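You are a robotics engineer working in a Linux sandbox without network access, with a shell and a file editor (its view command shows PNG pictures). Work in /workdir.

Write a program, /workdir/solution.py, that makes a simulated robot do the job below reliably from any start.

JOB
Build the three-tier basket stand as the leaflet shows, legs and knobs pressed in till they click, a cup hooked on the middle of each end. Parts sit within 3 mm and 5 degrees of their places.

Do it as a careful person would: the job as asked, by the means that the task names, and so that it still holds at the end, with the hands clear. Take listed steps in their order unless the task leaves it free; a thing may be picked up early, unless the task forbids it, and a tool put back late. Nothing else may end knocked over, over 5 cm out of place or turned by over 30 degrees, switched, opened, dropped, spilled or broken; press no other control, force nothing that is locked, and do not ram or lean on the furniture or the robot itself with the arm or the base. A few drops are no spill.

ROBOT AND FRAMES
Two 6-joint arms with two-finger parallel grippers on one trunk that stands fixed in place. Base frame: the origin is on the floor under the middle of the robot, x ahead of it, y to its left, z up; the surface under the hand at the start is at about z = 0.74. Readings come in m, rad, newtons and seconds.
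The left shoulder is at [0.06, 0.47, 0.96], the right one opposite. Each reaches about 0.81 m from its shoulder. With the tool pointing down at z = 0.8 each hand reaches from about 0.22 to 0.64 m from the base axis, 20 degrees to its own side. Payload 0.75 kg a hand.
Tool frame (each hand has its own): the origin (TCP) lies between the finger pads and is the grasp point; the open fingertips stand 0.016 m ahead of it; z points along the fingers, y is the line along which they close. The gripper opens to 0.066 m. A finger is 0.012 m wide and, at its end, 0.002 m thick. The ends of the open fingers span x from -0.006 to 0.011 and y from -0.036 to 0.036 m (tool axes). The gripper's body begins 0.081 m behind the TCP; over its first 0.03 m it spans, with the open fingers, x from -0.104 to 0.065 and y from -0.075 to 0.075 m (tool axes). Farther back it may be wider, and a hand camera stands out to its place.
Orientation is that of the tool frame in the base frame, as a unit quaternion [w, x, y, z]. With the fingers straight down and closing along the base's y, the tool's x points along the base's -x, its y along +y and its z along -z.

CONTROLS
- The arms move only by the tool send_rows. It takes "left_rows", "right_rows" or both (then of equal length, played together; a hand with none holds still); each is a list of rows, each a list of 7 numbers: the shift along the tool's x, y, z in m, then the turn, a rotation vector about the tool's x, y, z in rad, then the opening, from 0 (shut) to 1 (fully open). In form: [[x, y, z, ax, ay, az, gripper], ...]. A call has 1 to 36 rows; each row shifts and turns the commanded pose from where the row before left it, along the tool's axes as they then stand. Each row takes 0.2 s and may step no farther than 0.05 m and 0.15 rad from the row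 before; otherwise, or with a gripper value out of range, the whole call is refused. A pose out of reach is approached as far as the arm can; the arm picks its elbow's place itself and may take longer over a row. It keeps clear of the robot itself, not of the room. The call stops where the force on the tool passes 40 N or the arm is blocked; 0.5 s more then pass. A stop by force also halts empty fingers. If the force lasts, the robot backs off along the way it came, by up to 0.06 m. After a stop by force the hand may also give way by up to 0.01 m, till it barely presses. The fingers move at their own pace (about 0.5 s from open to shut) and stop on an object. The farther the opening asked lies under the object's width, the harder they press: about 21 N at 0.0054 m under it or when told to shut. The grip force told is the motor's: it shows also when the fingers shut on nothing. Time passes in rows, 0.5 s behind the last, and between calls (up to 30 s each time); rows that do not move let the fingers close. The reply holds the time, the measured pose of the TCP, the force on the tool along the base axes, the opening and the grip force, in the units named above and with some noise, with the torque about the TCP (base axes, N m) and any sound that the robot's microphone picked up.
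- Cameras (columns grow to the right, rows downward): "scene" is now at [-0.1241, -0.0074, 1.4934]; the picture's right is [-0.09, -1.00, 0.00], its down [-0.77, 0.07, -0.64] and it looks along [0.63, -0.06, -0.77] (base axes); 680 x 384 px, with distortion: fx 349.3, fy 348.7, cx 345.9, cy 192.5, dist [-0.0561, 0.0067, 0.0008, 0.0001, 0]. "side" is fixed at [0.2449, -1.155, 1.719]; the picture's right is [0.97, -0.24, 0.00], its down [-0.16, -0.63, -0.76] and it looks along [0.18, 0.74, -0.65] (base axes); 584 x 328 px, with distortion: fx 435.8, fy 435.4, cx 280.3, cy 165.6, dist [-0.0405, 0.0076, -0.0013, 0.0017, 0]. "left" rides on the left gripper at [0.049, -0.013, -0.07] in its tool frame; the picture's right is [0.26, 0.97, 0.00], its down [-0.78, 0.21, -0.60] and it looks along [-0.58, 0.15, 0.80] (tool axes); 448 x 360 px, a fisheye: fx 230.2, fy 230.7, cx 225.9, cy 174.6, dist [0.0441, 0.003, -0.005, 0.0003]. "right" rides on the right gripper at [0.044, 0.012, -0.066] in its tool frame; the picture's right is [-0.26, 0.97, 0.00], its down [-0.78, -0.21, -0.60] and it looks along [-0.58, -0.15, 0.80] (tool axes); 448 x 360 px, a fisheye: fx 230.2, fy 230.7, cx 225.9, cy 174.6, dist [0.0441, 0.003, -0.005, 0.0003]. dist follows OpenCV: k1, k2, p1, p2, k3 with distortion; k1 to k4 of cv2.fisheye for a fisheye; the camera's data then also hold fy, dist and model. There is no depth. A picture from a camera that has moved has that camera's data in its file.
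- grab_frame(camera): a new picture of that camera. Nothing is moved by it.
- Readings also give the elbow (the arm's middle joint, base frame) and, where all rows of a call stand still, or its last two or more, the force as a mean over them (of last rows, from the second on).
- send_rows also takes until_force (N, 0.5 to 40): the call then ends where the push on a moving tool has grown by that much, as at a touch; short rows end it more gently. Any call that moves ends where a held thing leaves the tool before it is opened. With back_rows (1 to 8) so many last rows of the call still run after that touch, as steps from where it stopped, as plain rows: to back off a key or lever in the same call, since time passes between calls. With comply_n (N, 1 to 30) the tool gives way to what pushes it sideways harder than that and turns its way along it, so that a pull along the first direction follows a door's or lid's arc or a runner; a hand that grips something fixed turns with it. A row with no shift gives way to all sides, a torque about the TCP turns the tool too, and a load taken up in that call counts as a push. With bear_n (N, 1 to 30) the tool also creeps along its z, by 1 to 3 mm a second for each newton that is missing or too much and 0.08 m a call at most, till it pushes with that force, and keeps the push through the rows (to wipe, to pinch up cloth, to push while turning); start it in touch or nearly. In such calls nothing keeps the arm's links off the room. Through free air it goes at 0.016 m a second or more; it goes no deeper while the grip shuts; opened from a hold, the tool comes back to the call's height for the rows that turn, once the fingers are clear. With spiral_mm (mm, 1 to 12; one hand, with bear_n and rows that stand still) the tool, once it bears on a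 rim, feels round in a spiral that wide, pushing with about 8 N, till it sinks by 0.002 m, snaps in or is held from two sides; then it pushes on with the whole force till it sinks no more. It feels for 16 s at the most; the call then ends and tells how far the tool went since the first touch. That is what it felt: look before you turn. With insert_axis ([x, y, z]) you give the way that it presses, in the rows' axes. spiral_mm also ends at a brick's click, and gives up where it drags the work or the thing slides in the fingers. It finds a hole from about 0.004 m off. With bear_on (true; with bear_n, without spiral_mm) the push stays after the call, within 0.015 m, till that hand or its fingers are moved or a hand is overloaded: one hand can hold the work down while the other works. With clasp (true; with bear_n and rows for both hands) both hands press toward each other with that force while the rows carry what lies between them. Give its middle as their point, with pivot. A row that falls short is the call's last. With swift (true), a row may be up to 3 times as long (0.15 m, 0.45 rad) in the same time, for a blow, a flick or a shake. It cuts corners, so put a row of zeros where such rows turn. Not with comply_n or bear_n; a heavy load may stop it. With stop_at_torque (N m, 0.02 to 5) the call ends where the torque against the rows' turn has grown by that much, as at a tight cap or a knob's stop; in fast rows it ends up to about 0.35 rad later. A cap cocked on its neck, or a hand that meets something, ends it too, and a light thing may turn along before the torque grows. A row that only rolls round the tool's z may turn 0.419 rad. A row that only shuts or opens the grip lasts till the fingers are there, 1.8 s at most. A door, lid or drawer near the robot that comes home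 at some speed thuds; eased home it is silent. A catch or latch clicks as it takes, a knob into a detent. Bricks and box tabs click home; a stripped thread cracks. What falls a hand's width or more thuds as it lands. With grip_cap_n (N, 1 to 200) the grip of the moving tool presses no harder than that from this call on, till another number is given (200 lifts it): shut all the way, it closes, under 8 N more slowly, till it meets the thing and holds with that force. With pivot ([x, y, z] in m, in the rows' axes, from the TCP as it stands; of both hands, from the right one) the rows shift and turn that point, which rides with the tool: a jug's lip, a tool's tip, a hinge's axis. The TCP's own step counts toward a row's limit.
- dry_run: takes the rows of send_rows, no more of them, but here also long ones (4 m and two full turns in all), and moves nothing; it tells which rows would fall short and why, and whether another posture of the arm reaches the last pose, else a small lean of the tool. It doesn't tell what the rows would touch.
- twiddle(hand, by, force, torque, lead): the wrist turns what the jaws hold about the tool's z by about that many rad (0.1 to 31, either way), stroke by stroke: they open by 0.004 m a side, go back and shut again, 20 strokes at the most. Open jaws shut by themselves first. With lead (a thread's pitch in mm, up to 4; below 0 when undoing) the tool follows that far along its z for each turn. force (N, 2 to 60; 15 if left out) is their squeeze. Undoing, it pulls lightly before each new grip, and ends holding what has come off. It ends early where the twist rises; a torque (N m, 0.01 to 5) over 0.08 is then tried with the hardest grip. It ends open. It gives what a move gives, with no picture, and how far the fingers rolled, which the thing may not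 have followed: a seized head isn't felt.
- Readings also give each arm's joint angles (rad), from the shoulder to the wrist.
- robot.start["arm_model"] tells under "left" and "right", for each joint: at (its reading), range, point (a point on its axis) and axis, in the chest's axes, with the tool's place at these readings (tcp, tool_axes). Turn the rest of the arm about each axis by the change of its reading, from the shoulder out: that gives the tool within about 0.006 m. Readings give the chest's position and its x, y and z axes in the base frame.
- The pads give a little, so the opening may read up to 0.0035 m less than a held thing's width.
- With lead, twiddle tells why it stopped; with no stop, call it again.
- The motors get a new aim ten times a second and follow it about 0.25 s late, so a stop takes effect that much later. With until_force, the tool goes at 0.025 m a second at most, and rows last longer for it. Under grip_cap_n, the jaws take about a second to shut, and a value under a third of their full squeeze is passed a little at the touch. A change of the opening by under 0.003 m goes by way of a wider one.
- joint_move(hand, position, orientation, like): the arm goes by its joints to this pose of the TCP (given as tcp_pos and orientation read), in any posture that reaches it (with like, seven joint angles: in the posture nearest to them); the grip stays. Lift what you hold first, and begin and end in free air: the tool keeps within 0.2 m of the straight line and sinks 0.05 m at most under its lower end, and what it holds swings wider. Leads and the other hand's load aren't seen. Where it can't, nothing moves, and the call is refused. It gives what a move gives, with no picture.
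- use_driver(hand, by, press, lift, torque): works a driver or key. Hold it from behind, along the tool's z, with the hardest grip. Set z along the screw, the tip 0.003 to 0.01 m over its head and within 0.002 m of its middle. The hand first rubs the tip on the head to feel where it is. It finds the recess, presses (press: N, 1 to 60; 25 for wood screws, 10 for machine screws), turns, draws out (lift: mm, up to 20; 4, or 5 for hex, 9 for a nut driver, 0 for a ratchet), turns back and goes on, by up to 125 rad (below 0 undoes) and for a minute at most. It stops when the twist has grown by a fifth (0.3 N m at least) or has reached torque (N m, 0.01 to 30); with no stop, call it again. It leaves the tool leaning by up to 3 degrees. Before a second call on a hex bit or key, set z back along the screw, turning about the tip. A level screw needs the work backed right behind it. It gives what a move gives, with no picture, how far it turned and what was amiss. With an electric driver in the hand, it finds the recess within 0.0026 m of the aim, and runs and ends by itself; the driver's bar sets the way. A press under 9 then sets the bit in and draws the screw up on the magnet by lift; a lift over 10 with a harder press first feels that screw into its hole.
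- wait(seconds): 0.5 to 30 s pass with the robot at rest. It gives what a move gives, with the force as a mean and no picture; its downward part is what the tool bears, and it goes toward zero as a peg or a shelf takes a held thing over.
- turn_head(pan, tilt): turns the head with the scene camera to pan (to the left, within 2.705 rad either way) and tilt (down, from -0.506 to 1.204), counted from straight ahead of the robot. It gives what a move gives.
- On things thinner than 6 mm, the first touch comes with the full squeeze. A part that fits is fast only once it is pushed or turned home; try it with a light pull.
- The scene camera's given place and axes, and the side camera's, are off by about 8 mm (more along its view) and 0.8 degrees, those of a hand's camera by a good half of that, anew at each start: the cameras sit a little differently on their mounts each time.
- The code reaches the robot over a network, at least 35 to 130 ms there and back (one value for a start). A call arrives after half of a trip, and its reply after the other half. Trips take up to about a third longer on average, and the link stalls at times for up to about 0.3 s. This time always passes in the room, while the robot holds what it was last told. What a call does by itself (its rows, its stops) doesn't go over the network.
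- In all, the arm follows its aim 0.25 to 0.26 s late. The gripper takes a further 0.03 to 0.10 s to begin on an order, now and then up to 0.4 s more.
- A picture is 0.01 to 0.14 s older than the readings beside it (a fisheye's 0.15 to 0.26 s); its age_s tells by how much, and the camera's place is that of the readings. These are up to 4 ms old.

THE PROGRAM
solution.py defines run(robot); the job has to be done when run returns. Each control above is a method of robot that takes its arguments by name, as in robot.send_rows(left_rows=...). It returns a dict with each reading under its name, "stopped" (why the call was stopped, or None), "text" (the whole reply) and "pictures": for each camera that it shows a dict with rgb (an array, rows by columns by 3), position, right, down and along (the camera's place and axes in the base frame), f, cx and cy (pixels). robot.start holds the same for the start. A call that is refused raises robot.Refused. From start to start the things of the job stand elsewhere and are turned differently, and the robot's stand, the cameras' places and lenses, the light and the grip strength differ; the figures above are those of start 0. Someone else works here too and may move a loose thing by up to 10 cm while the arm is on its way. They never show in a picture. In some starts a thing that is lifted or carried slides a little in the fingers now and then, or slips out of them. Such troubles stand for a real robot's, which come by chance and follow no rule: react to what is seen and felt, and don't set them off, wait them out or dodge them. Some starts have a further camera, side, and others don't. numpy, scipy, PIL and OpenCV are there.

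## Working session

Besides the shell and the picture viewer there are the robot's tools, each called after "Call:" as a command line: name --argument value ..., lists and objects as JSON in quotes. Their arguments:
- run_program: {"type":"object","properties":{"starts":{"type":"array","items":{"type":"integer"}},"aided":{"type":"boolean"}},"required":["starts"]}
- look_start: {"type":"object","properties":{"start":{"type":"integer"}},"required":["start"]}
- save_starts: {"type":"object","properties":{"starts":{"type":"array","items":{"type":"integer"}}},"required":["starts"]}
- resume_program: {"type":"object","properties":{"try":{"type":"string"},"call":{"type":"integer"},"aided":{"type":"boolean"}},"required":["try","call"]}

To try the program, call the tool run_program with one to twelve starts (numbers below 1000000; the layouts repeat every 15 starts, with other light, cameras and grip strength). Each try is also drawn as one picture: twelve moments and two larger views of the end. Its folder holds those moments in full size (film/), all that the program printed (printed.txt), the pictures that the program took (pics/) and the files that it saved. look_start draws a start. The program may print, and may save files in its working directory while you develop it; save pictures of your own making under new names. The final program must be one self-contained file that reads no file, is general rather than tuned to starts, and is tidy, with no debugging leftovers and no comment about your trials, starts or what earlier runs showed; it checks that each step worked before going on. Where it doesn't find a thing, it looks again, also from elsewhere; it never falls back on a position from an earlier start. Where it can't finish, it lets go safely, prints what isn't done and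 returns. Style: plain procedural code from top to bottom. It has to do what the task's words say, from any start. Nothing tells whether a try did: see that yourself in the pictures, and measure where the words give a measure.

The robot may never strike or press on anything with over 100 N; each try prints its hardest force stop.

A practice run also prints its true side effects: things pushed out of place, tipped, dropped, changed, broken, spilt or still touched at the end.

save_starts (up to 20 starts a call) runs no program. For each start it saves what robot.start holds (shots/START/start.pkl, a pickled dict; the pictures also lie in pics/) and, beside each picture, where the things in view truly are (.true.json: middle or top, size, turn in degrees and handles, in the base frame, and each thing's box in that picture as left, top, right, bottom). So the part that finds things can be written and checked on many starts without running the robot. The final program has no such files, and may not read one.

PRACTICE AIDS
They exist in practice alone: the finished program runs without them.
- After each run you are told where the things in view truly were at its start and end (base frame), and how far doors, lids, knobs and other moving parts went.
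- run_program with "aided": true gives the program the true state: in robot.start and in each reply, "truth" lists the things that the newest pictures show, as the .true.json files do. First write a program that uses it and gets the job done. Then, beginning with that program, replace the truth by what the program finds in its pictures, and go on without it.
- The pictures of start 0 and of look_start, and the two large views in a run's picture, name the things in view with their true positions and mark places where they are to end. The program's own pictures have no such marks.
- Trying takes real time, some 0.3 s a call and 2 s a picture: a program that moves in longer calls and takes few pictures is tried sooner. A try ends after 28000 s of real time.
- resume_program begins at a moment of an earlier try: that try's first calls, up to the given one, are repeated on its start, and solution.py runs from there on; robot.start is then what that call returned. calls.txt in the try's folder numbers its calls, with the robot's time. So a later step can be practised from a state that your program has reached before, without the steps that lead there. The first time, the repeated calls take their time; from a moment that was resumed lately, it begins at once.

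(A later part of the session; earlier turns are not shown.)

```bash
cd /workdir && cat src/h_job.py
```

```text
# ---------------------------------------------------------------- taking and setting down

def relocate(pictures, part, reach=0.012):
    """Draws a loose part's pose to fresh pictures. False if they don't show it there."""
    things, pose = known(part), part.pose
    poses = [pose] + [moved(pose, step) for step in lattice([-reach, -reach, 0], [reach, reach, 0], 0.001)]
    pose = poses[agreement(pictures, part.kind, poses, things).argmax()]
    turn = [0.02, 0.02, 0.05] if part.kind == "cup" or lean(pose) > 0.3 else [1e-5] * 3
    pose = refine(pictures, part.kind, pose, things, [0.003, 0.003, 0.0006] + turn, reaches=(4, 3, 2))
    score = agreement(pictures, part.kind, [pose], things)[0]
    log("relocate", part, pictures, pose, score)
    if score > 0.3:
        part.pose = pose
    return score > 0.3


def check_load(arm, picture):
    """Measures from the hand's own picture how a small part lies in the fingers."""
    if not holding(arm):
        raise Setback("the %s has slipped out" % arm.held.name)
    kind, tool = arm.held.kind, true_pose(arm, picture["q"])
    axes = tool @ frame(p=PAD)
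    pose = tool @ arm.in_hand
    pose = refine([picture], kind, pose, [], [0.002, 0.001, 0.002, 0.01, 0.03, 0.01], axes, reaches=(5, 3, 3))
    log("load", arm.held, [picture], pose, agreement([picture], kind, [pose], [])[0], tool @ arm.in_hand)


def holding(arm):
    return arm.held is not None and max(arm.grasp.width - 0.004, 0.0008) < arm.opening < arm.grasp.width + 0.003


def let_go(arm, pose):
    """Opens the hand round a part that has come to that pose, and draws the hand back."""
    press(arm, 0)
    set_grip(arm, arm.grasp.opening)
    arm.held.pose, arm.held = pose, None
    follow(arm, line(arm, backed(true_pose(arm), 0.05)), 0.08)


def take(part, plan):
    arm, grasp = plan.arm, plan.grasp
    stance = inv(part.pose) @ plan.source
    park(other(arm))
    set_grip(arm, grasp.opening)
    planned = part.pose
    if part.kind == "basket":
        locate_basket(arm, part)
    else:
        travel(arm, backed(plan.source @ grasp.pose, 0.05))
        picture = snap(arm)
        if not relocate([picture], part):
            part.pose = None
            search(planned[:3, 3])
            raise Setback("the %s isn't where it was" % part.name)
    goal = part.pose @ stance @ grasp.pose
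    if apart(goal, plan.source @ grasp.pose) > 0.015:
        raise Setback("the %s has moved" % part.name)
    if part.kind == "basket":
        travel(arm, backed(goal, 0.05))
    settle(arm, backed(goal, 0.027), 0.0012)
    advance(arm, goal)
    settle(arm, goal, 0.0012, tries=2)
    arm.in_hand = inv(true_pose(arm)) @ part.pose @ stance
    arm.in_hand[1, 3] = inv(grasp.pose)[1, 3]
    set_grip(arm, 0)
    arm.held, arm.grasp = part, grasp
    log("grip", arm)
    if not holding(arm):
        let_go(arm, part.pose)
        raise Setback("the fingers missed the %s" % part.name)
    follow(arm, line(arm, moved(true_pose(arm), 0.028 * EZ)), 0.05)
    if part.kind != "basket":
        check_load(arm, snap(arm))


def pose_to_set(arm, goal):
    """The tool's pose at which the held part is at the goal or a pose that looks alike."""
    grasp = SimpleNamespace(pose=inv(arm.in_hand), opening=arm.grasp.opening)
    target = best_stance(arm, arm.held, grasp, goal, obstacles())[1]
    if target is None:
        raise Setback("the %s hand can't bring the %s there" % (arm.name, arm.held.name))
    return target @ grasp.pose


def free_spots(part, room):
    """Poses in which a part can stand on the table, well clear of all else."""
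    size = np.linalg.norm(np.ptp(BOUNDS[part.kind], axis=0)[:2]) / 2
    flat = sum(cv2.erode(area.astype(np.uint8), disc(2 * size + 0.04)) for area in (bench.mat, bench.table & ~bench.mat)) > 0
    spots = MAP[::7, ::7][flat[::7, ::7]]
    free = np.array([(np.linalg.norm(room[:, :2] - xy, axis=1) - room[:, 3]).min() for xy in spots]) - size
    turns = np.arange(8) * np.pi / 4 if SPINS[part.kind] < 4 else [0]
    return [resting(part.kind, rot_z(turn), xy, ground(xy)) for xy in spots[free > 0.028] for turn in turns]


def plan_relay(part, takings, settings, room, later):
    """A place to which one of the takings brings a part, and from which one of the settings takes it on."""
    def rough(pose, keys):
        return min(np.linalg.norm(pose[:2, 3] - arms[name].shoulder[:2]) for name in {key[0] for key in keys})

    spots = sorted(free_spots(part, np.vstack([room, later])), key=lambda pose: max(rough(pose, takings), rough(pose, settings), 0.5)
                   + 0.2 * apart(pose, part.pose))
    plans = []
    for pose in spots[:160]:
        first = cheapest(part, takings, stances(part, pose, room, takings))
        second = first and cheapest(part, stances(part, pose, later, settings), settings)
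        if second:
            plans.append((first.cost + second.cost, first, pose))
        if len(plans) == 12:
            break
    if not plans:
        raise GiveUp("no hand can bring the %s to its place" % part.name)
    return min(plans, key=lambda plan: plan[0])[1:]


def set_down(arm, pose):
    goal = pose_to_set(arm, pose)
    travel(arm, moved(goal, 0.025 * EZ))
    settle(arm, moved(goal, 0.006 * EZ), 0.0015)
    follow(arm, line(arm, moved(goal, -0.002 * EZ)), 0.02, free=False)
    let_go(arm, moved(pose, (true_pose(arm) - goal)[:3, 3] * [1, 1, 0]))


def fetch(part, goal):
    """Takes a part so that it can be set at the goal, if need be by way of another place. Gives the arm."""
    for _ in range(3):
        room = obstacles(part)
        takings, settings = stances(part, part.pose, room), stances(part, goal, room)
        if not takings or not settings:
            raise GiveUp("no hand gets at the %s or its place" % part.name)
        plan = cheapest(part, takings, settings)
        log("plan", part, plan)
        if plan is not None:
            take(part, plan)
            return plan.arm
        plan, spot = plan_relay(part, takings, settings, room, room)
        take(part, plan)
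        set_down(plan.arm, spot)
    raise Setback("the %s can't be taken the right way" % part.name)


# ---------------------------------------------------------------- the steps of the job

def press_in(arm, basket, corner):
    """Presses the held leg or knob into a basket's tube till it clicks."""
    part = arm.held
    locate_basket(arm, basket, app(basket.pose, TUBES[corner] * 0.5))
    place = seat(basket, corner)
    travel(arm, moved(pose_to_set(arm, place), 0.025 * EZ))
    check_load(arm, snap(arm))
    goal, foot = pose_to_set(arm, place), arm.in_hand[:3, 3]
    settle(arm, moved(goal, 0.016 * EZ), point=foot)
    heard.clear()
    follow(arm, line(arm, moved(goal, 0.002 * EZ)), 0.025, free=False)
    log("enter", arm, place)
    if app(true_pose(arm), foot)[2] - place[2, 3] > 0.008:
        follow(arm, line(arm, moved(goal, 0.025 * EZ)), 0.05)
        raise Setback("the %s missed its hole" % part.name)
    for force in (7, 12, 17):
        press(arm, force)
        log("press", arm, place)
        if "snap" in heard and force > 7:
            break
    let_go(arm, place)
    part.fitted = True
    log("done", arm, part)


def stack(arm, lower):
    """Sets the held basket on the legs that stand in the lower one."""
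    basket, observer = arm.held, other(arm)
    locate_basket(observer, lower)
    park(observer)
    place = moved(lower.pose, TIER * EZ)
    travel(arm, moved(pose_to_set(arm, place), 0.04 * EZ))
    guess = true_pose(arm) @ arm.in_hand
    sighting = sight(observer, basket, guess)
    if sighting is None:
        raise Setback("the %s isn't seen in the hand" % basket.name)
    arm.in_hand = inv(true_pose(arm)) @ eye(sighting.picture) @ sighting.pose
    log("held", guess, true_pose(arm) @ arm.in_hand, sighting)
    goal = pose_to_set(arm, place)
    place = goal @ arm.in_hand
    settle(arm, moved(goal, 0.02 * EZ), point=arm.in_hand[:3, 3])
    advance(arm, moved(goal, -0.001 * EZ))
    sighting = see_basket(snap(observer), basket.colour, place)
    log("held", place, eye(sighting.picture) @ sighting.pose, sighting)
    let_go(arm, place)
    sighting = see_basket(snap(observer), basket.colour, place)
    log("held", place, eye(sighting.picture) @ sighting.pose, sighting)
    basket.fitted = True


def hang(arm, basket, end):
    """Hooks the held cup over the middle of a basket's end."""
    cup = arm.held
    locate_basket(arm, basket, app(basket.pose, [end * 0.04, 0, RIM]))
    place = hanger(basket, end)
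    outward = -place[:3, 0]
    travel(arm, moved(pose_to_set(arm, place), 0.03 * EZ + 0.015 * outward))
    check_load(arm, snap(arm))
    goal = pose_to_set(arm, place)
    settle(arm, moved(goal, 0.018 * EZ + 0.005 * outward), point=middle("cup", arm.in_hand))
    for up, out in ((0.017, -0.002), (0.008, -0.0035), (0.001, -0.001)):
        follow(arm, line(arm, moved(goal, up * EZ + out * outward)), 0.025, free=False)
        log("enter", arm, place)
    let_go(arm, place)
    cup.fitted = True
    log("done", arm, cup)


def recover():
    """Makes sure of what each hand holds after a setback."""
    for arm in arms.values():
        if arm.held is not None and not holding(arm):
            part, place = arm.held, true_pose(arm)[:3, 3]
            arm.held = None
            if part.kind == "basket":
                part.pose = find_basket(part.colour, bench.top)
            else:
                part.pose = None
                search(place)


def fit_part(choose, goal, finish, *where):
    """Takes a part to its place, and begins again after a setback."""
    for _ in range(8):
        try:
            recover()
            arm = next((a for a in arms.values() if a.held is not None), None) or fetch(choose(), goal())
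            finish(arm, *where)
            return
        except Setback as trouble:
            print("Again, since %s." % trouble)
    raise GiveUp("it went wrong too often")


def nearest_part(kind, places):
    """The loose part for the first of the places, leaving suitable ones for the others."""
    loose = [p for p in known() if p.kind == kind and not p.fitted]
    return loose[linear_sum_assignment([[apart(place, p.pose) ** 2 for p in loose] for place in places])[1][0]]


def fill_corners(kind, basket):
    corners = sorted(range(4), key=lambda c: -round(seat(basket, c)[0, 3], 1))
    for k, corner in enumerate(corners):
        fit_part(lambda: nearest_part(kind, [seat(basket, c) for c in corners[k:]]), lambda: seat(basket, corner), press_in, basket, corner)


def add_basket(basket, lower):
    fit_part(lambda: basket, lambda: moved(lower.pose, TIER * EZ), stack, lower)


def add_cups(basket):
    for ends in ((-1, 1), (1,)):
        fit_part(lambda: nearest_part("cup", [hanger(basket, e) for e in ends]), lambda: hanger(basket, ends[0]), hang, basket, ends[0])


def clear_the_way():
    """Moves the knobs and cups that no hand would get at beside the finished stand."""
    pink = baskets["pink"]
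    top = SimpleNamespace(pose=moved(pink.pose, 2 * TIER * EZ))
    tiers = [moved(pink.pose, k * TIER * EZ) for k in range(3)]
    stand = [placed(BALLS["basket"], M) for M in tiers] + [placed(BALLS["leg"], M @ frame(p=t - PEG_LENGTH * EZ)) for M in tiers[:2] for t in TUBES]
    for part in [p for p in parts if p.kind in ("knob", "cup")]:
        later = np.vstack([obstacles(part, *[p for p in parts if p.kind in ("leg", "basket")])] + stand)
        ease = min((cost for cost, _ in stances(part, part.pose, later).values()), default=np.inf)
        log("ease", part, ease)
        if ease > 1.2:
            places = [seat(top, c) for c in range(4)] if part.kind == "knob" else [hanger(top, e) for e in (-1, 1)]
            settings = stances(part, min(places, key=lambda place: apart(place, part.pose)), later)
            room = obstacles(part)
            plan, spot = plan_relay(part, stances(part, part.pose, room), settings, room, later)
            take(part, plan)
            set_down(plan.arm, spot)
```

```bash
cd /workdir && cat src/c_vision.py src/d_calib.py
```

```text
# ---------------------------------------------------------------- pictures

def project(lens, P):
    x, y, z = np.moveaxis(np.asarray(P, float), -1, 0)
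    k = lens["dist"]
    if lens["model"] == "fisheye":
        r = np.hypot(x, y) + 1e-12
        t = np.arctan2(r, z)
        t2 = t * t
        s = t * (1 + t2 * (k[0] + t2 * (k[1] + t2 * (k[2] + t2 * k[3])))) / r
        u, v = x * s, y * s
    else:
        a, b = x / z, y / z
        r2 = a * a + b * b
        s = 1 + r2 * (k[0] + r2 * (k[1] + r2 * k[4]))
        u = a * s + 2 * k[2] * a * b + k[3] * (r2 + 2 * a * a)
        v = b * s + k[2] * (r2 + 2 * b * b) + 2 * k[3] * a * b
    return np.stack([lens["f"] * u + lens["cx"], lens["fy"] * v + lens["cy"]], -1)


def rays(lens, uv):
    """Unit directions of pixels, in the camera's axes."""
    want = (np.asarray(uv, float) - [lens["cx"], lens["cy"]]) / [lens["f"], lens["fy"]]
    flat = want.copy()
    for _ in range(12):
        r = np.linalg.norm(flat, axis=-1, keepdims=True) + 1e-12
        if lens["model"] == "fisheye":
            D = np.concatenate([flat / r * np.sin(r), np.cos(r)], -1)
        else:
            D = np.concatenate([flat, np.ones_like(r)], -1)
        flat += want - (project(lens, D) - [lens["cx"], lens["cy"]]) / [lens["f"], lens["fy"]]
    return unit(D)


def pixels(image, uv):
    """The image's values at fractional pixels."""
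    flat = np.asarray(uv, np.float32).reshape(-1, 2)
    grid = np.pad(flat, ((0, -len(flat) % 256), (0, 0))).reshape(-1, 256, 2)
    out = cv2.remap(image, grid, None, cv2.INTER_LINEAR, borderMode=cv2.BORDER_REPLICATE)
    return out.reshape((-1,) + image.shape[2:])[:len(flat)].reshape(np.shape(uv)[:-1] + image.shape[2:])


def in_picture(picture, P, margin=6):
    uv = project(picture, P)
    height, width = picture["rgb"].shape[:2]
    return (P[..., 2] > 0.01) & np.all((uv > margin) & (uv < [width - margin, height - margin]), -1)


def paint(picture, colour):
    """How strongly each pixel has a part's colour."""
    r, g, b = np.moveaxis(picture["rgb"].astype(np.float32), 2, 0)
    return np.maximum(0, {"pink": np.minimum(r - g, 2.6 * (b - g) + 12), "yellow": np.minimum(r, g) - 1.55 * b,
                          "green": g - np.maximum(r, b), "blue": b - np.maximum(r, g)}[colour])


def grab(camera):
    return robot.grab_frame(camera=camera)["pictures"][camera]


def snap(arm):
    """A picture of the hand's camera, with the joint readings that belong to it."""
    picture = dict(grab(arm.name))
    picture.update(hand=arm.name, q=ik(arm, camera_frame(picture) @ inv(arm.stated_mount)), opening=arm.opening)
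    return picture


def eye(picture):
    """Where a picture was truly taken from."""
    if "hand" not in picture:
        return picture.get("eye", camera_frame(picture))
    arm = arms[picture["hand"]]
    return true_pose(arm, picture["q"]) @ arm.mount


def edge_normals(lens, M, P, D):
    """Pixels of edge points P that run along D, and the normals of the edges there."""
    uv = project(lens, app(M, P))
    along = unit(project(lens, app(M, P + D * 1e-4)) - uv)
    return uv, np.stack([-along[..., 1], along[..., 0]], -1)


def parabola_top(a, b, c):
    return np.clip(0.5 * (a - c) / (a - 2 * b + c - 1e-9), -1, 1)


def steepest(image, uv, n, reach):
    """How far along n the image rises most, and by how much."""
    s = np.arange(-reach - 1.5, reach + 1.6, 0.5)
    A = pixels(image, uv[:, None] + s[:, None] * n[:, None])
    rise = (A[:, 4:] - A[:, :-4] + A[:, 3:-1] - A[:, 1:-3]) / 3
    m, i = np.arange(len(uv)), rise[:, 1:-1].argmax(1) + 1
    return s[2:-2][i] + 0.5 * parabola_top(rise[m, i - 1], rise[m, i], rise[m, i + 1]), rise[m, i]


# ---------------------------------------------------------------- seeing baskets

RIM = 0.035
HALF = np.array([0.1005, 0.0705])
TUBES = np.array([[a * 0.091, b * 0.061, RIM] for a in (-1, 1) for b in (-1, 1)])
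GRID, GRID_PITCH, GRID_HEIGHT = np.array([13, 10]), np.array([0.012263, 0.013026]), 0.0044
WALL = np.array([0.0986, 0.0686])
SLOT_ROWS = [(s * WALL[0] * EX + 0.0177 * EZ + np.outer(np.arange(8) - 3.5, 0.01102 * EY), EY) for s in (-1, 1)] + \
            [(s * WALL[1] * EY + 0.0177 * EZ + np.outer(np.arange(13) - 6, 0.01137 * EX), EX) for s in (-1, 1)]
PATCH_STEP = 0.0006


def patch_grid(w, h):
    return np.meshgrid(np.arange(-w, w + 1) * PATCH_STEP, np.arange(-h, h + 1) * PATCH_STEP)


def stencil(w, h, distance):
    image = np.clip(distance(*patch_grid(w, h)) / PATCH_STEP + 0.5, 0, 1)
    return cv2.GaussianBlur(image.astype(np.float32), (0, 0), 1.1)


HOLE_STENCIL = stencil(10, 10, lambda x, y: np.maximum(abs(x), abs(y)) - 0.0031)
SLOT_STENCIL = stencil(9, 22, lambda x, y: np.maximum(abs(x) - 0.0027, abs(y) - 0.009))
TUBE_STENCIL = stencil(15, 15, lambda x, y: np.hypot(x, y) - 0.006)
TUBE_MASK = (np.hypot(*patch_grid(15, 15)) < 0.0085).astype(np.float32)


def floor_holes(extra=0):
    cells = np.mgrid[-extra:GRID[0] + extra, -extra:GRID[1] + extra].reshape(2, -1).T
    return cells, np.c_[(cells - (GRID - 1) / 2) * GRID_PITCH, np.full(len(cells), GRID_HEIGHT)]


def match(picture, image, M, centres, e1, e2, template, reach, mask=None, slant=0.3):
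    """Seeks a flat mark near each centre; gives the numbers of those found and their pixels."""
    view = unit(inv(M)[:3, 3] - centres)
    tried = np.flatnonzero(in_picture(picture, app(M, centres)) & (abs(view @ np.cross(e1, e2)) > slant))
    if not len(tried):
        return tried, np.zeros((0, 2))
    x, y = patch_grid(template.shape[1] // 2 + reach, template.shape[0] // 2 + reach)
    spread = (x[..., None] * e1 + y[..., None] * e2) @ M[:3, :3].T
    patches = pixels(image, project(picture, app(M, centres[tried])[:, None, None] + spread))
    score = cv2.matchTemplate(patches.reshape(-1, x.shape[1]), template, cv2.TM_CCOEFF_NORMED, mask=mask)
    k = 2 * reach + 1
    score = np.pad(np.nan_to_num(score, posinf=0, neginf=0), ((0, template.shape[0] - 1), (0, 0)))
    score = score.reshape(len(tried), -1, k)[:, :k]
    m = np.arange(len(tried))
    j, i = np.unravel_index(score.reshape(len(tried), -1).argmax(1), (k, k))
    good = (np.minimum(i, j) > 0) & (np.maximum(i, j) < k - 1) & (score[m, j, i] > 0.72) & (patches.std((1, 2)) > 2.5)
    m, i, j = m[good], i[good], j[good]
    a = i - reach + parabola_top(score[m, j, i - 1], score[m, j, i], score[m, j, i + 1])
    b = j - reach + parabola_top(score[m, j - 1, i], score[m, j, i], score[m, j + 1, i])
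    found = centres[tried[m]] + PATCH_STEP * (a[:, None] * e1 + b[:, None] * e2)
    return tried[m], project(picture, app(M, found))


def basket_marks(picture, image, M, reach):
    """Floor holes (kind 0), tube mouths (1) and wall slots (2): places, pixels and kinds."""
    sets = [(floor_holes()[1], EX, EY, HOLE_STENCIL, reach, None, 0.3), (TUBES, EX, EY, TUBE_STENCIL, reach + 1, TUBE_MASK, 0.3)]
    sets += [(centres, along, EZ, SLOT_STENCIL, reach, None, 0.5) for centres, along in SLOT_ROWS]
    found = [match(picture, image, M, *s) for s in sets]
    return (np.vstack([s[0][i] for s, (i, _) in zip(sets, found)]), np.vstack([uv for _, uv in found]),
            np.concatenate([np.full(len(i), min(n, 2)) for n, (i, _) in enumerate(found)]))


def pose_from_marks(picture, M, P, uv, sigma, soft=2.5, loose=(0.03,) * 3 + (0.1,) * 3):
    x, cov, r = fit(lambda x: ((project(picture, app(M @ shift(x), P)) - uv) / sigma).ravel(), np.zeros(6), loose, soft=soft)
    return M @ shift(x), cov, np.hypot(*r.reshape(-1, 2).T) < 3


def lock_on(picture, image, M):
    """From a rough pose: grows a match of the floor's grid, then finds where the grid begins."""
    cells, holes = floor_holes(4)
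    seeds = []
    for phase in itertools.product((0, 0.5), repeat=2):
        trial = M @ frame(p=[*(phase * GRID_PITCH), 0])
        found = holes[match(picture, image, trial, holes, EX, EY, HOLE_STENCIL, 7)[0]]
        if len(found) >= 8:
            company = (np.linalg.norm(found[:, None] - found, axis=2) < 0.02).sum(1)
            merit = company - 10 * np.linalg.norm(found - found.mean(0), axis=1)
            seeds.append((merit.max(), trial, found[merit.argmax()]))
    if not seeds:
        return None
    _, M, seed = max(seeds, key=lambda s: s[0])
    for radius in (0.02, 0.035, 0.06, 0.2):
        near = np.flatnonzero(np.linalg.norm(holes - seed, axis=1) < radius)
        i, uv = match(picture, image, M, holes[near], EX, EY, HOLE_STENCIL, 7 if radius < 0.05 else 5)
        if len(i) < 4:
            return None
        M, _, good = pose_from_marks(picture, M, holes[near[i]], uv, 0.35, soft=7)
    got = cells[near[i[good]]]
    shifts = np.mgrid[-4:5, -4:5].reshape(2, -1).T
    votes = np.array([np.all((got >= d) & (got < d + GRID), 1).sum() for d in shifts])
    trials = []
    for d, vote in zip(shifts, votes):
        if vote >= votes.max() - 2:
            trial = M @ frame(p=[*(d * GRID_PITCH), 0])
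            kind = basket_marks(picture, image, trial, 3)[2]
            trials.append((vote + 6 * (kind == 1).sum() + 0.5 * (kind == 2).sum() - 0.01 * d @ d, trial))
    return max(trials, key=lambda t: t[0])[1]


def see_basket(picture, colour, guess, search=True):
    """A basket's pose in the camera's frame, from a guess of its pose in the room; or None."""
    image = paint(picture, colour)
    M = inv(eye(picture)) @ guess
    if search:
        M = lock_on(picture, image, M)
    if M is None:
        return None
    for reach in (5, 3):
        P, uv, kind = basket_marks(picture, image, M, reach)
        if len(P) < 10:
            return None
        M, cov, good = pose_from_marks(picture, M, P, uv, np.array([0.35, 0.3, 0.8])[kind, None])
    count = [int((good & (kind == k)).sum()) for k in range(3)]
    return SimpleNamespace(picture=picture, colour=colour, pose=M, cov=cov, count=count)
# ---------------------------------------------------------------- calibration

FINGER_OUTLINE = np.array([[0.01405, 0.04446, -0.012], [0.00883, 0.03342, 0.01368],
                           [-0.00108, 0.033, 0.01273], [-0.01778, 0.03749, -0.035]])
TABLE_HEIGHT, MAT_THICKNESS = 0.74, 0.009


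def finger_edges():
    points, directions = [], []
    for s in (-1, 1):
        corners = FINGER_OUTLINE * [1, s, 1]
        for a, b, n in zip(corners, corners[1:], (8, 4, 14)):
            points.append(np.linspace(a, b, n + 2)[1:-1])
            directions.append(np.tile(s * unit(b - a), (n, 1)))
    return np.vstack(points), np.vstack(directions)


def find_mount(arm, pictures):
    """Finds where the camera sits on the hand, from the outline of the open fingers."""
    image = np.mean([p["rgb"].mean(2) for p in pictures], 0).astype(np.float32)
    P, D = finger_edges()
    stated = arm.stated_mount
    n = edge_normals(arm.lens, inv(stated), P, D)[1]
    steps = np.mgrid[-28:29:1.5, -20:21:1.5, -28:29:1.5].reshape(3, -1).T / 1000
    uv = project(arm.lens, app(inv(stated), P[::2] - steps[:, None]))
    dark = np.clip(1.6 - cv2.GaussianBlur(image, (0, 0), 1) / (0.45 * np.percentile(image, 70)), 0, 1)
    step = steps[(pixels(dark, uv - 3 * n[::2]) - pixels(dark, uv + 3 * n[::2])).sum(1).argmax()]
    x = np.r_[step, 0, 0, 0]

    def mount(x):
        return frame(stated[:3, :3] @ rot(x[3:]), stated[:3, 3] + x[:3])

    for reach in (7, 4, 2, 2):
        uv, n = edge_normals(arm.lens, inv(mount(x)), P, D)
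        edge = uv + n * steepest(image, uv, n, reach)[0][:, None]
        x, cov, r = fit(lambda x: ((project(arm.lens, app(inv(mount(x)), P)) - edge) * n).sum(1) / (0.2 * reach),
                        x, [0.015] * 3 + [0.005] * 3)
    arm.mount = arm.finger_mount = mount(x)
    return np.median(np.abs(r)) < 1.5


def calibrate(sightings):
    """Fits the joints' misreadings, the cameras' mounts and the baskets' places to all sightings."""
    names = sorted({s.colour for s in sightings})
    first = {name: level(baskets[name].pose) for name in names}
    seen = []
    for s in sightings:
        arm, q = arms[s.picture["hand"]], s.picture["q"]
        noise = 2 * s.cov + np.diag([0.0004] * 3 + [0.0025] * 3) ** 2
        seen.append((arm, q, weight(arm, q), s, np.linalg.cholesky(np.linalg.inv(noise)).T))

    def unpack(x):
        for k, arm in enumerate(arms.values()):
            y = x[18 * k:18 * k + 18]
            arm.offset, arm.flex, arm.mount = y[:6], y[6:12], arm.finger_mount @ shift(y[12:])
        for k, name in enumerate(names):
            dx, dy, turn = x[37 + 3 * k:40 + 3 * k]
            baskets[name].pose = frame(first[name][:3, :3] @ rot_z(turn),
                                       [*(first[name][:2, 3] + [dx, dy]), TABLE_HEIGHT + MAT_THICKNESS + x[36]])

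    def residuals(x):
        unpack(x)
        return np.concatenate([scale @ gap(inv(fk(arm, q + arm.offset + arm.flex * load) @ arm.mount @ s.pose)
                                           @ baskets[s.colour].pose) for arm, q, load, s, scale in seen])

    loose = ([0.03, 0.015, 0.015, 0.05, 0.03, 0.05] + [1e-6, 0.0005, 0.0005, 0.005, 0.005, 1e-6]
             + [0.0004, 0.0004, 0.0008] + [0.004] * 3) * 2 + [0.004] + [0.05, 0.05, 0.3] * len(names)
    x = fit(residuals, np.zeros(len(loose)), loose, rounds=3, soft=60)[0]
    x, _, r = fit(residuals, x, loose, rounds=4)
    unpack(x)
    return np.linalg.norm(r.reshape(-1, 6), axis=1)
```

```bash
cd /workdir && cat src/e_plan.py src/f_small.py
```

```text
# ---------------------------------------------------------------- the parts and the room

LEG_LENGTH, PEG_LENGTH, TIER = 0.086, 0.012, 0.095
CUP_HALF, CUP_HEIGHT, HOOK_REACH = np.array([0.0175, 0.025]), 0.045, 0.0255
BOUNDS = {"leg": ([-0.01, -0.01, 0], [0.01, 0.01, LEG_LENGTH]), "knob": ([-0.01, -0.01, 0], [0.01, 0.01, 0.03]),
          "cup": ([-CUP_HALF[0], -CUP_HALF[1], 0], [HOOK_REACH, CUP_HALF[1], CUP_HEIGHT]),
          "basket": ([*-HALF, 0], [*HALF, RIM]), "holder": ([-0.012, -0.012, 0], [0.012, 0.012, 0.013])}

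parts = []
baskets = {}
scenery = []

MAP_STEP = 0.003
MAP = np.stack(np.meshgrid(np.arange(0.16, 0.86, MAP_STEP), np.arange(-0.74, 0.74, MAP_STEP), indexing="ij"), -1)
bench = SimpleNamespace(top=TABLE_HEIGHT + MAT_THICKNESS, table=None, mat=np.ones(MAP.shape[:2], bool))


def map_cell(P):
    return tuple(np.clip(np.round((P[..., :2] - MAP[0, 0]) / MAP_STEP).astype(int), 0, np.subtract(MAP.shape[:2], 1)).T)


def ground(P):
    """The height of the mat or the table under places."""
    return bench.top - MAT_THICKNESS * ~bench.mat[map_cell(P)]


def lattice(low, high, step):
    axes = [np.linspace(a, b, 1 + int(np.ceil((b - a) / step))) for a, b in zip(low, high)]
    return np.stack(np.meshgrid(*axes), -1).reshape(-1, 3)


def balls(centres, radius):
    return np.c_[centres, np.full(len(centres), radius)]


def open_box(half, height, step):
    P = lattice([*-half, 0.002], [*half, height - 0.002], step)
    return balls(P[(P[:, 2] < 0.003) | np.any(np.abs(P[:, :2]) > half - 1e-4, axis=1)], 0.002)


BALLS = {"leg": balls(lattice([0, 0, 0.008], [0, 0, 0.078], 0.008), 0.009),
         "knob": balls(lattice([0, 0, 0.008], [0, 0, 0.021], 0.008), 0.01),
         "cup": np.vstack([open_box(CUP_HALF - 0.002, CUP_HEIGHT, 0.01),
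                           balls(lattice([0.023, -0.01, 0.03], [0.023, 0.01, 0.042], 0.007), 0.003)]),
         "basket": np.vstack([open_box(WALL, RIM, 0.011), balls(TUBES - 0.007 * EZ, 0.008)]),
         "holder": balls(lattice([-0.005, -0.005, 0.008], [0.005, 0.005, 0.008], 0.01), 0.0055)}


def new_part(kind, pose, colour=None):
    part = SimpleNamespace(kind=kind, pose=pose, colour=colour, name=(colour + " " if colour else "") + kind, fitted=False)
    parts.append(part)
    return part


def placed(shape, pose):
    return np.c_[app(pose, shape[:, :3]), shape[:, 3]]


def obstacles(*without):
    """Balls that cover what stands in the room."""
    left_out = list(without) + [arm.held for arm in arms.values()]
    return np.vstack([np.zeros((0, 4))] + scenery + [placed(BALLS[p.kind], p.pose) for p in parts
                                if p.pose is not None and not any(p is x for x in left_out)])


def box(low, high):
    """The six planes of a box; a point's height over the highest is its distance."""
    return np.c_[np.vstack([np.eye(3), -np.eye(3)]), np.r_[np.negative(high), low]]


def box_corners(low, high):
    return np.array(list(itertools.product(*zip(low, high))), float)


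def finger(opening, s):
    planes = np.array([[1, 0, 0.2, -0.0122], [-1, 0, 0.35, -0.0067], [0, s, 0.42, -0.0082 - opening / 2],
                       [0, -s, 0, opening / 2], [0, 0, 1, -0.015], [0, 0, -1, -0.081]])
    return planes / np.linalg.norm(planes[:, :3], axis=1, keepdims=True)


HAND_BOXES = [([-0.104, -0.075, -0.125], [0.065, 0.075, -0.081]), ([0.03, -0.025, -0.081], [0.06, 0.025, -0.06]),
              ([-0.045, -0.045, -0.24], [0.045, 0.045, -0.125])]
HAND_PLANES = [box(*b) for b in HAND_BOXES]
HAND_CORNERS = np.vstack([box_corners(*b) for b in HAND_BOXES])
BODY_MARGIN = 0.004


def clearance(M, opening, room, load=None):
    """How far the hand at a true pose stays from the room; load is a held part and its pose in the tool."""
    P = app(inv(M), room[:, :3])
    near = (np.abs(P + [0, 0, 0.06]) < (0.21 if load is None or load[0].kind != "basket" else 0.33)).all(1)
    P, radius = np.c_[P[near], np.ones(near.sum())], room[near, 3]
    shapes = [finger(opening, 1), finger(opening, -1)] + [p + [0, 0, 0, -BODY_MARGIN] for p in HAND_PLANES]
    corners = [HAND_CORNERS, box_corners([-0.002, -opening / 2, 0.015], [0.01, opening / 2, 0.015])]
    if load is not None:
        shapes.append(box(*BOUNDS[load[0].kind]) @ inv(load[1]))
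        corners.append(app(load[1], box_corners(*BOUNDS[load[0].kind])))
    corners = app(M, np.vstack(corners))
    return ((np.array(shapes) @ P.T).max(1) - radius).min(initial=(corners[:, 2] - ground(corners)).min())


def surroundings(arm):
    """Balls that cover the room and the other arm with its load."""
    partner = other(arm)
    M, points, _ = chain(partner, partner.q + misreading(partner, partner.q))
    load = [] if partner.held is None else [placed(BALLS[partner.held.kind], M @ partner.in_hand)]
    return np.vstack([obstacles(), balls(np.linspace(points[2], points[3], 7), 0.05), balls(np.linspace(points[3], M[:3, 3], 6), 0.05),
                      balls(app(M, HAND_CORNERS[:8] * [0.7, 0.7, 1]), 0.04)] + load)


def load_of(arm):
    return None if arm.held is None else (arm.held, arm.in_hand)


# ---------------------------------------------------------------- planning

PAD, FINGERTIP = np.array([0.003, 0, 0]), np.array([0.004, 0, 0.0095])


def hold(point, azimuth, tilt, width, opening, cost, at=PAD):
    """A grasp: the tool's pose in the part's frame, the width held, and the opening with which to come and go."""
    R = pointing(azimuth, tilt)
    return SimpleNamespace(pose=frame(R, point - R @ at), width=width, opening=opening, cost=cost)


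ACROSS, ALONG = (-np.pi / 2, np.pi / 2), (0, np.pi)
GRASPS = {
    "leg": [hold(0.052 * EZ, 0, t, 0.016, 0.034, abs(t - 0.5)) for t in np.arange(0.2, 1.11, 0.1)]
    + [hold(0.052 * EZ, 0, t, 0.016, 0.034, 1.5, FINGERTIP) for t in np.arange(0.8, 1.41, 0.1)],
    "knob": [hold(0.0197 * EZ, 0, t, 0.02, 0.038, 0.5 * abs(t - 0.4), FINGERTIP) for t in np.arange(0, 1.41, 0.1)],
    "basket": [hold([x, s * WALL[1], 0.027], a, t, 0.0027, 0.026, 6 * abs(x) + 0.3 * t)
               for x in (-0.05, -0.025, 0, 0.025, 0.05) for s in (-1, 1) for a in ALONG for t in (0, 0.2, 0.4, 0.6)]
    + [hold([s * WALL[0], y, 0.027], a, t, 0.0027, 0.026, 0.3 + 6 * abs(y) + 0.3 * t)
       for y in (-0.02, 0, 0.02) for s in (-1, 1) for a in ACROSS for t in (0, 0.2, 0.4, 0.6)],
    "cup": [hold([0, 0, 0.033], a, t, 0.05, 0.066, 0.3 * t) for a in ALONG for t in (0, 0.2, 0.4, 0.6, 0.8)]
    + [hold([0.004, 0, 0.036], a, t, 0.043, 0.06, 0.3 + 0.3 * t, FINGERTIP) for a in ACROSS for t in (0, 0.2, 0.4, 0.6, 0.8)],
}
SPINS = {"leg": 36, "knob": 36, "basket": 2, "cup": 1}


def strain(arm, M):
    """How awkward a true pose is for an arm; infinite if it is out of reach."""
    q = ik(arm, M)
    room = np.minimum(q - LOWEST, HIGHEST - q)
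    if room.min() < 0:
        return np.inf
    return 0.25 * q[3] ** 2 + 0.03 * q[5] ** 2 + np.exp(-room / 0.12).sum()


def backed(M, distance):
    return moved(M, -distance * M[:3, 2])


def best_stance(arm, part, grasp, pose, room):
    """The cost and the part's pose, of all that look alike, at which a grasp is easiest."""
    count = SPINS[part.kind]
    alike = [pose @ frame(rot_z(2 * np.pi * k / count)) for k in range(count)]
    best = (np.inf, None)
    for cost, k in sorted((strain(arm, P @ grasp.pose), k) for k, P in enumerate(alike)):
        if cost >= best[0]:
            break
        M = alike[k] @ grasp.pose
        ways = [M, backed(M, 0.025), backed(M, 0.05), moved(M, 0.025 * EZ)]
        free = min(clearance(W, grasp.opening, room) for W in ways)
        if free > 0.001:
            cost = max(strain(arm, W) for W in ways) + 3 * np.exp(-free / 0.003)
            best = min(best, (cost, alike[k]), key=lambda b: b[0])
    return best


def stances(part, pose, room, among=None):
    """The cost and the stance of each hand and grasp with which a part can be held at a pose."""
    keys = itertools.product(arms, range(len(GRASPS[part.kind]))) if among is None else among
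    found = {key: best_stance(arms[key[0]], part, GRASPS[part.kind][key[1]], pose, room) for key in keys}
    return {key: stance for key, stance in found.items() if stance[1] is not None}


def cheapest(part, takings, settings):
    """The best hand and grasp that serve both to take a part and to set it, or None."""
    plans = [SimpleNamespace(arm=arms[key[0]], grasp=GRASPS[part.kind][key[1]], source=takings[key][1],
                             cost=GRASPS[part.kind][key[1]].cost + takings[key][0] + settings[key][0])
             for key in takings if key in settings]
    return min(plans, key=lambda plan: plan.cost, default=None)


def free_way(arm, path, room, margins):
    for a, b in zip(path, path[1:]):
        for q in np.linspace(a, b, 2 + int(np.abs(b - a).max() / 0.035))[1:]:
            M = true_pose(arm, q)
            wanted = min(least + 0.25 * np.linalg.norm(M[:3, 3] - place) for place, least in margins)
            if clearance(M, arm.opening, room, load_of(arm)) < min(wanted, 0.022):
                return False
    return True


def plan_way(arm, goal):
    """Joint angles that lead through free air to the goal's, or None."""
    room, margins, detours = surroundings(arm), [], []
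    for q in (arm.q, goal):
        M = true_pose(arm, q)
        margins.append((M[:3, 3], clearance(M, arm.opening, room, load_of(arm)) - 0.004))
        inward = unit((arm.shoulder - M[:3, 3]) * [1, 1, 0])
        steps = [up * EZ + back * inward for up in (0, 0.04, 0.09, 0.15, 0.23, 0.3) for back in (0, 0.05, 0.12, 0.2)]
        stops = [joints_for(arm, moved(M, step)) for step in steps[1:]]
        detours.append([q] + [s for s in stops if s is not None])
    if margins[1][1] < -0.004:
        return None
    outs = [q for q in detours[0] if free_way(arm, [arm.q, q], room, margins)]
    ins = [q for q in detours[1] if free_way(arm, [q, goal], room, margins)]
    paths = [[arm.q, a, b, goal] for a in outs for b in ins]
    for path in sorted(paths, key=lambda p: np.linalg.norm(np.diff(p, axis=0) * [1, 1, 1, 0.3, 0.5, 0.2], axis=1).sum()):
        if free_way(arm, path[1:3], room, margins):
            return [b for a, b in zip(path, path[1:]) if np.any(a != b)]
    return None


def reach(arm, M):
    """Moves the tool round whatever is in the way to a true pose. False if there is no way."""
    goal = joints_for(arm, M)
    path = None if goal is None else plan_way(arm, goal)
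    if path is not None:
        follow(arm, path or [goal])
    return path is not None


def travel(arm, M):
    if not reach(arm, M):
        raise Setback("the %s hand finds no free way" % arm.name)


def park(arm):
    rest = frame(pointing(arm.side * 0.3, 0), [0.33, -arm.side * 0.45, 1.05])
    if apart(true_pose(arm), rest) > 0.03:
        travel(arm, rest)


def seat(basket, corner):
    """The pose of a leg or knob in a basket's tube."""
    return basket.pose @ frame(p=TUBES[corner] - PEG_LENGTH * EZ)


def hanger(basket, end):
    """The pose of a cup that hangs on the middle of a basket's end."""
    return basket.pose @ frame(rot_z(np.pi * (end > 0)), [end * (HALF[0] + CUP_HALF[0] + 0.0005), 0, RIM - 0.0428])
# ---------------------------------------------------------------- seeing small parts

def lathe(*profile):
    a = np.arange(24) * np.pi / 12
    return np.vstack([np.c_[r * np.cos(a), r * np.sin(a), np.full(24, z)] for r, z in profile])


def rounded_box(half, radius, *heights):
    return np.array([[x * (half[0] - radius + radius * np.cos(a)), y * (half[1] - radius + radius * np.sin(a)), z]
                     for x in (-1, 1) for y in (-1, 1) for a in np.linspace(0, np.pi / 2, 4) for z in heights])


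def solid(*clouds, hollow=None):
    """A shape made of convex pieces: their planes, and points on its edges with direction, length and both faces' normals."""
    planes, samples = [], []
    for cloud in clouds + (() if hollow is None else (hollow,)):
        hull = ConvexHull(cloud)
        if cloud is not hollow:
            planes.append(np.unique(hull.equations.round(6), axis=0))
        for f, g in ((f, g) for f, near in enumerate(hull.neighbors) for g in near if f < g):
            a, b = cloud[np.intersect1d(hull.simplices[f], hull.simplices[g])]
            normals = hull.equations[[f, g], :3]
            if cloud is hollow:
                if min(a[2], b[2]) < cloud[:, 2].max() - 1e-6:
                    continue
                normals = [EZ, -EZ] if normals[0] @ normals[1] < 0.9999 else [EZ, EZ]
            if normals[0] @ normals[1] < 0.9999:
                count = int(np.ceil(np.linalg.norm(b - a) / 0.003))
                samples += [[a + (b - a) * (k + 0.5) / count, (b - a) / count, *normals] for k in range(count)]
    return SimpleNamespace(planes=planes, samples=np.array(samples))


SHAPES = {
    "leg": solid(lathe((0.0045, 0), (0.0057, 0.002), (0.0057, 0.012)), lathe((0.01, 0.012), (0.01, 0.015)),
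                 lathe((0.008, 0.015), (0.008, 0.072)), lathe((0.0057, 0.072), (0.0057, 0.083), (0.0035, 0.086))),
    "knob": solid(lathe((0.0055, 0), (0.0055, 0.012)), lathe((0.0095, 0.012), (0.01, 0.014), (0.01, 0.022), (0.0075, 0.029), (0.005, 0.03))),
    "holder": solid(lathe((0.012, 0), (0.012, 0.013)), hollow=lathe((0.006, 0), (0.006, 0.013))),
    "cup": solid(rounded_box(CUP_HALF, 0.005, 0, 0.0428), box_corners([0.0155, -0.014, 0.0428], [HOOK_REACH, 0.014, CUP_HEIGHT]),
                 box_corners([0.0235, -0.014, 0.03], [HOOK_REACH, 0.014, 0.0428]), hollow=rounded_box(CUP_HALF - 0.002, 0.003, 0, 0.0428)),
    "basket": solid(box_corners(*BOUNDS["basket"])),
}


def behind(planes, origin, P, slack=0.0003):
    """Whether a convex piece lies between the origin and each point."""
    start = (planes[:, :3] @ origin + planes[:, 3] + slack)[:, None]
    rise = planes[:, :3] @ (P - origin).T
    t = -start / np.where(np.abs(rise) < 1e-12, 1e-12, rise)
    return np.where(rise < 0, t, 0).max(0, initial=0) < np.where(rise >= 0, t, 1).min(0, initial=1)


def in_sight(picture, P, things):
    """Whether points are in a picture, and hidden neither by the fingers nor by the things."""
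    E = eye(picture)
    seen = in_picture(picture, app(inv(E), P))
    screens = [(thing.pose, SHAPES[thing.kind].planes) for thing in things if thing.pose is not None]
    if "hand" in picture:
        screens.append((E @ inv(arms[picture["hand"]].mount), [finger(picture["opening"], s) for s in (-1, 1)]))
    for M, pieces in screens:
        for planes in pieces:
            seen[seen] = ~behind(planes, app(inv(M), E[:3, 3]), app(inv(M), P[seen]))
    return seen


def outline(picture, kind, pose, things):
    """The visible points of a part's edges in its own frame, their steps along the edge, and which lie on its contour."""
    P, D, N1, N2 = np.moveaxis(SHAPES[kind].samples, 1, 0)
    camera = app(inv(pose), eye(picture)[:3, 3])
    a, b = ((camera - P) * N1).sum(1) > 0, ((camera - P) * N2).sum(1) > 0
    seen = (a != b) | (a & b & ((N1 * N2).sum(1) < 0.5))
    for planes in SHAPES[kind].planes:
        seen[seen] = ~behind(planes, camera, P[seen] + 0.0004 * unit(N1 + N2)[seen], slack=0)
    between = [t for t in things if t.pose is not None and np.linalg.norm(t.pose[:3, 3] - pose[:3, 3]) < 0.25]
    seen[seen] = in_sight(picture, app(pose, P[seen]), between)
    return P[seen], D[seen], (a != b)[seen]


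def edge_fields(picture):
    """Adds to a picture its colour gradient's tensor, and the same as a direction with a strength up to one."""
    if "tensor" not in picture:
        image = cv2.GaussianBlur(np.log(picture["rgb"] + np.float32(25)), (0, 0), 0.8)
        tint = image - image.mean(2, keepdims=True)
        gx, gy = (cv2.Sobel(image + tint, cv2.CV_32F, *d, scale=0.125) for d in ((1, 0), (0, 1)))
        xx, yy, xy = (gx * gx).sum(2), (gy * gy).sum(2), (gx * gy).sum(2)
        picture["tensor"] = np.dstack([xx - yy, 2 * xy])
        picture["grain"] = picture["tensor"] / (xx + yy + 0.03 ** 2)[..., None]
    return picture


def doubled(n):
    return np.stack([n[..., 0] ** 2 - n[..., 1] ** 2, 2 * n[..., 0] * n[..., 1]], -1)


def agreement(pictures, kind, poses, things):
    """How well the pictures' edges follow a part's at each of several poses near the first: about 0 for nothing, 1 at best."""
    total, length = np.zeros(len(poses)), 0.02
    for picture in pictures:
        P, D, contour = outline(picture, kind, poses[0], things)
        if len(P):
            M = inv(eye(picture)) @ np.array(poses)
            n = edge_normals(picture, M[0], P, D)[1]
            weights = np.linalg.norm(np.cross(D, unit(inv(M[0])[:3, 3] - P)), axis=1) * np.where(contour, 1, 0.5)
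            uv = project(picture, P @ M[:, :3, :3].transpose(0, 2, 1) + M[:, None, :3, 3])
            total += (pixels(edge_fields(picture)["grain"], uv) * doubled(n)).sum(2) @ weights
            length += weights.sum()
    return total / length


def nearest_edges(picture, uv, n, reach):
    """How far along n an edge lies from each pixel, and how clear it is."""
    s = np.arange(-reach - 0.5, reach + 0.6, 0.5)
    A = (pixels(edge_fields(picture)["tensor"], uv[:, None] + s[:, None] * n[:, None]) * doubled(n)[:, None]).sum(2)
    A = np.sqrt(np.maximum(A, 0))
    clear = A[:, 1:-1] / (A[:, 1:-1] + 0.03) * ((A[:, 1:-1] > A[:, :-2]) & (A[:, 1:-1] >= A[:, 2:]))
    m, i = np.arange(len(uv)), (clear / (1 + 0.5 * (s[1:-1] / reach) ** 2)).argmax(1) + 1
    return s[i] + 0.5 * parabola_top(A[m, i - 1], A[m, i], A[m, i + 1]), clear[m, i - 1]


def refine(pictures, kind, pose, things, loose, axes=None, reaches=(3, 2, 2)):
    """Draws a part's pose to the pictures' edges; loose tells how freely it may shift and turn along the axes."""
    axes = frame(p=app(pose, np.mean(BOUNDS[kind], 0))) if axes is None else axes
    x, base = np.zeros(6), inv(axes) @ pose
    for reach in reaches:
        matches = []
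        for picture in pictures:
            P, D, contour = outline(picture, kind, axes @ shift(x) @ base, things)
            if len(P):
                M = inv(eye(picture)) @ axes
                uv, n = edge_normals(picture, M @ shift(x) @ base, P, D)
                off, clear = nearest_edges(picture, uv, n, reach)
                scale = clear * np.sqrt(np.linalg.norm(D, axis=1) / 0.003) * np.where(contour, 1, 0.7) / (0.35 * reach)
                matches.append((picture, M, app(base, P), uv + n * off[:, None], n * scale[:, None]))
        if matches:
            x = fit(lambda x: np.concatenate([((project(picture, app(M @ shift(x), P)) - edge) * n).sum(1)
                                              for picture, M, P, edge, n in matches]), x, loose, rounds=2, soft=1.2)[0]
    return axes @ shift(x) @ base
```

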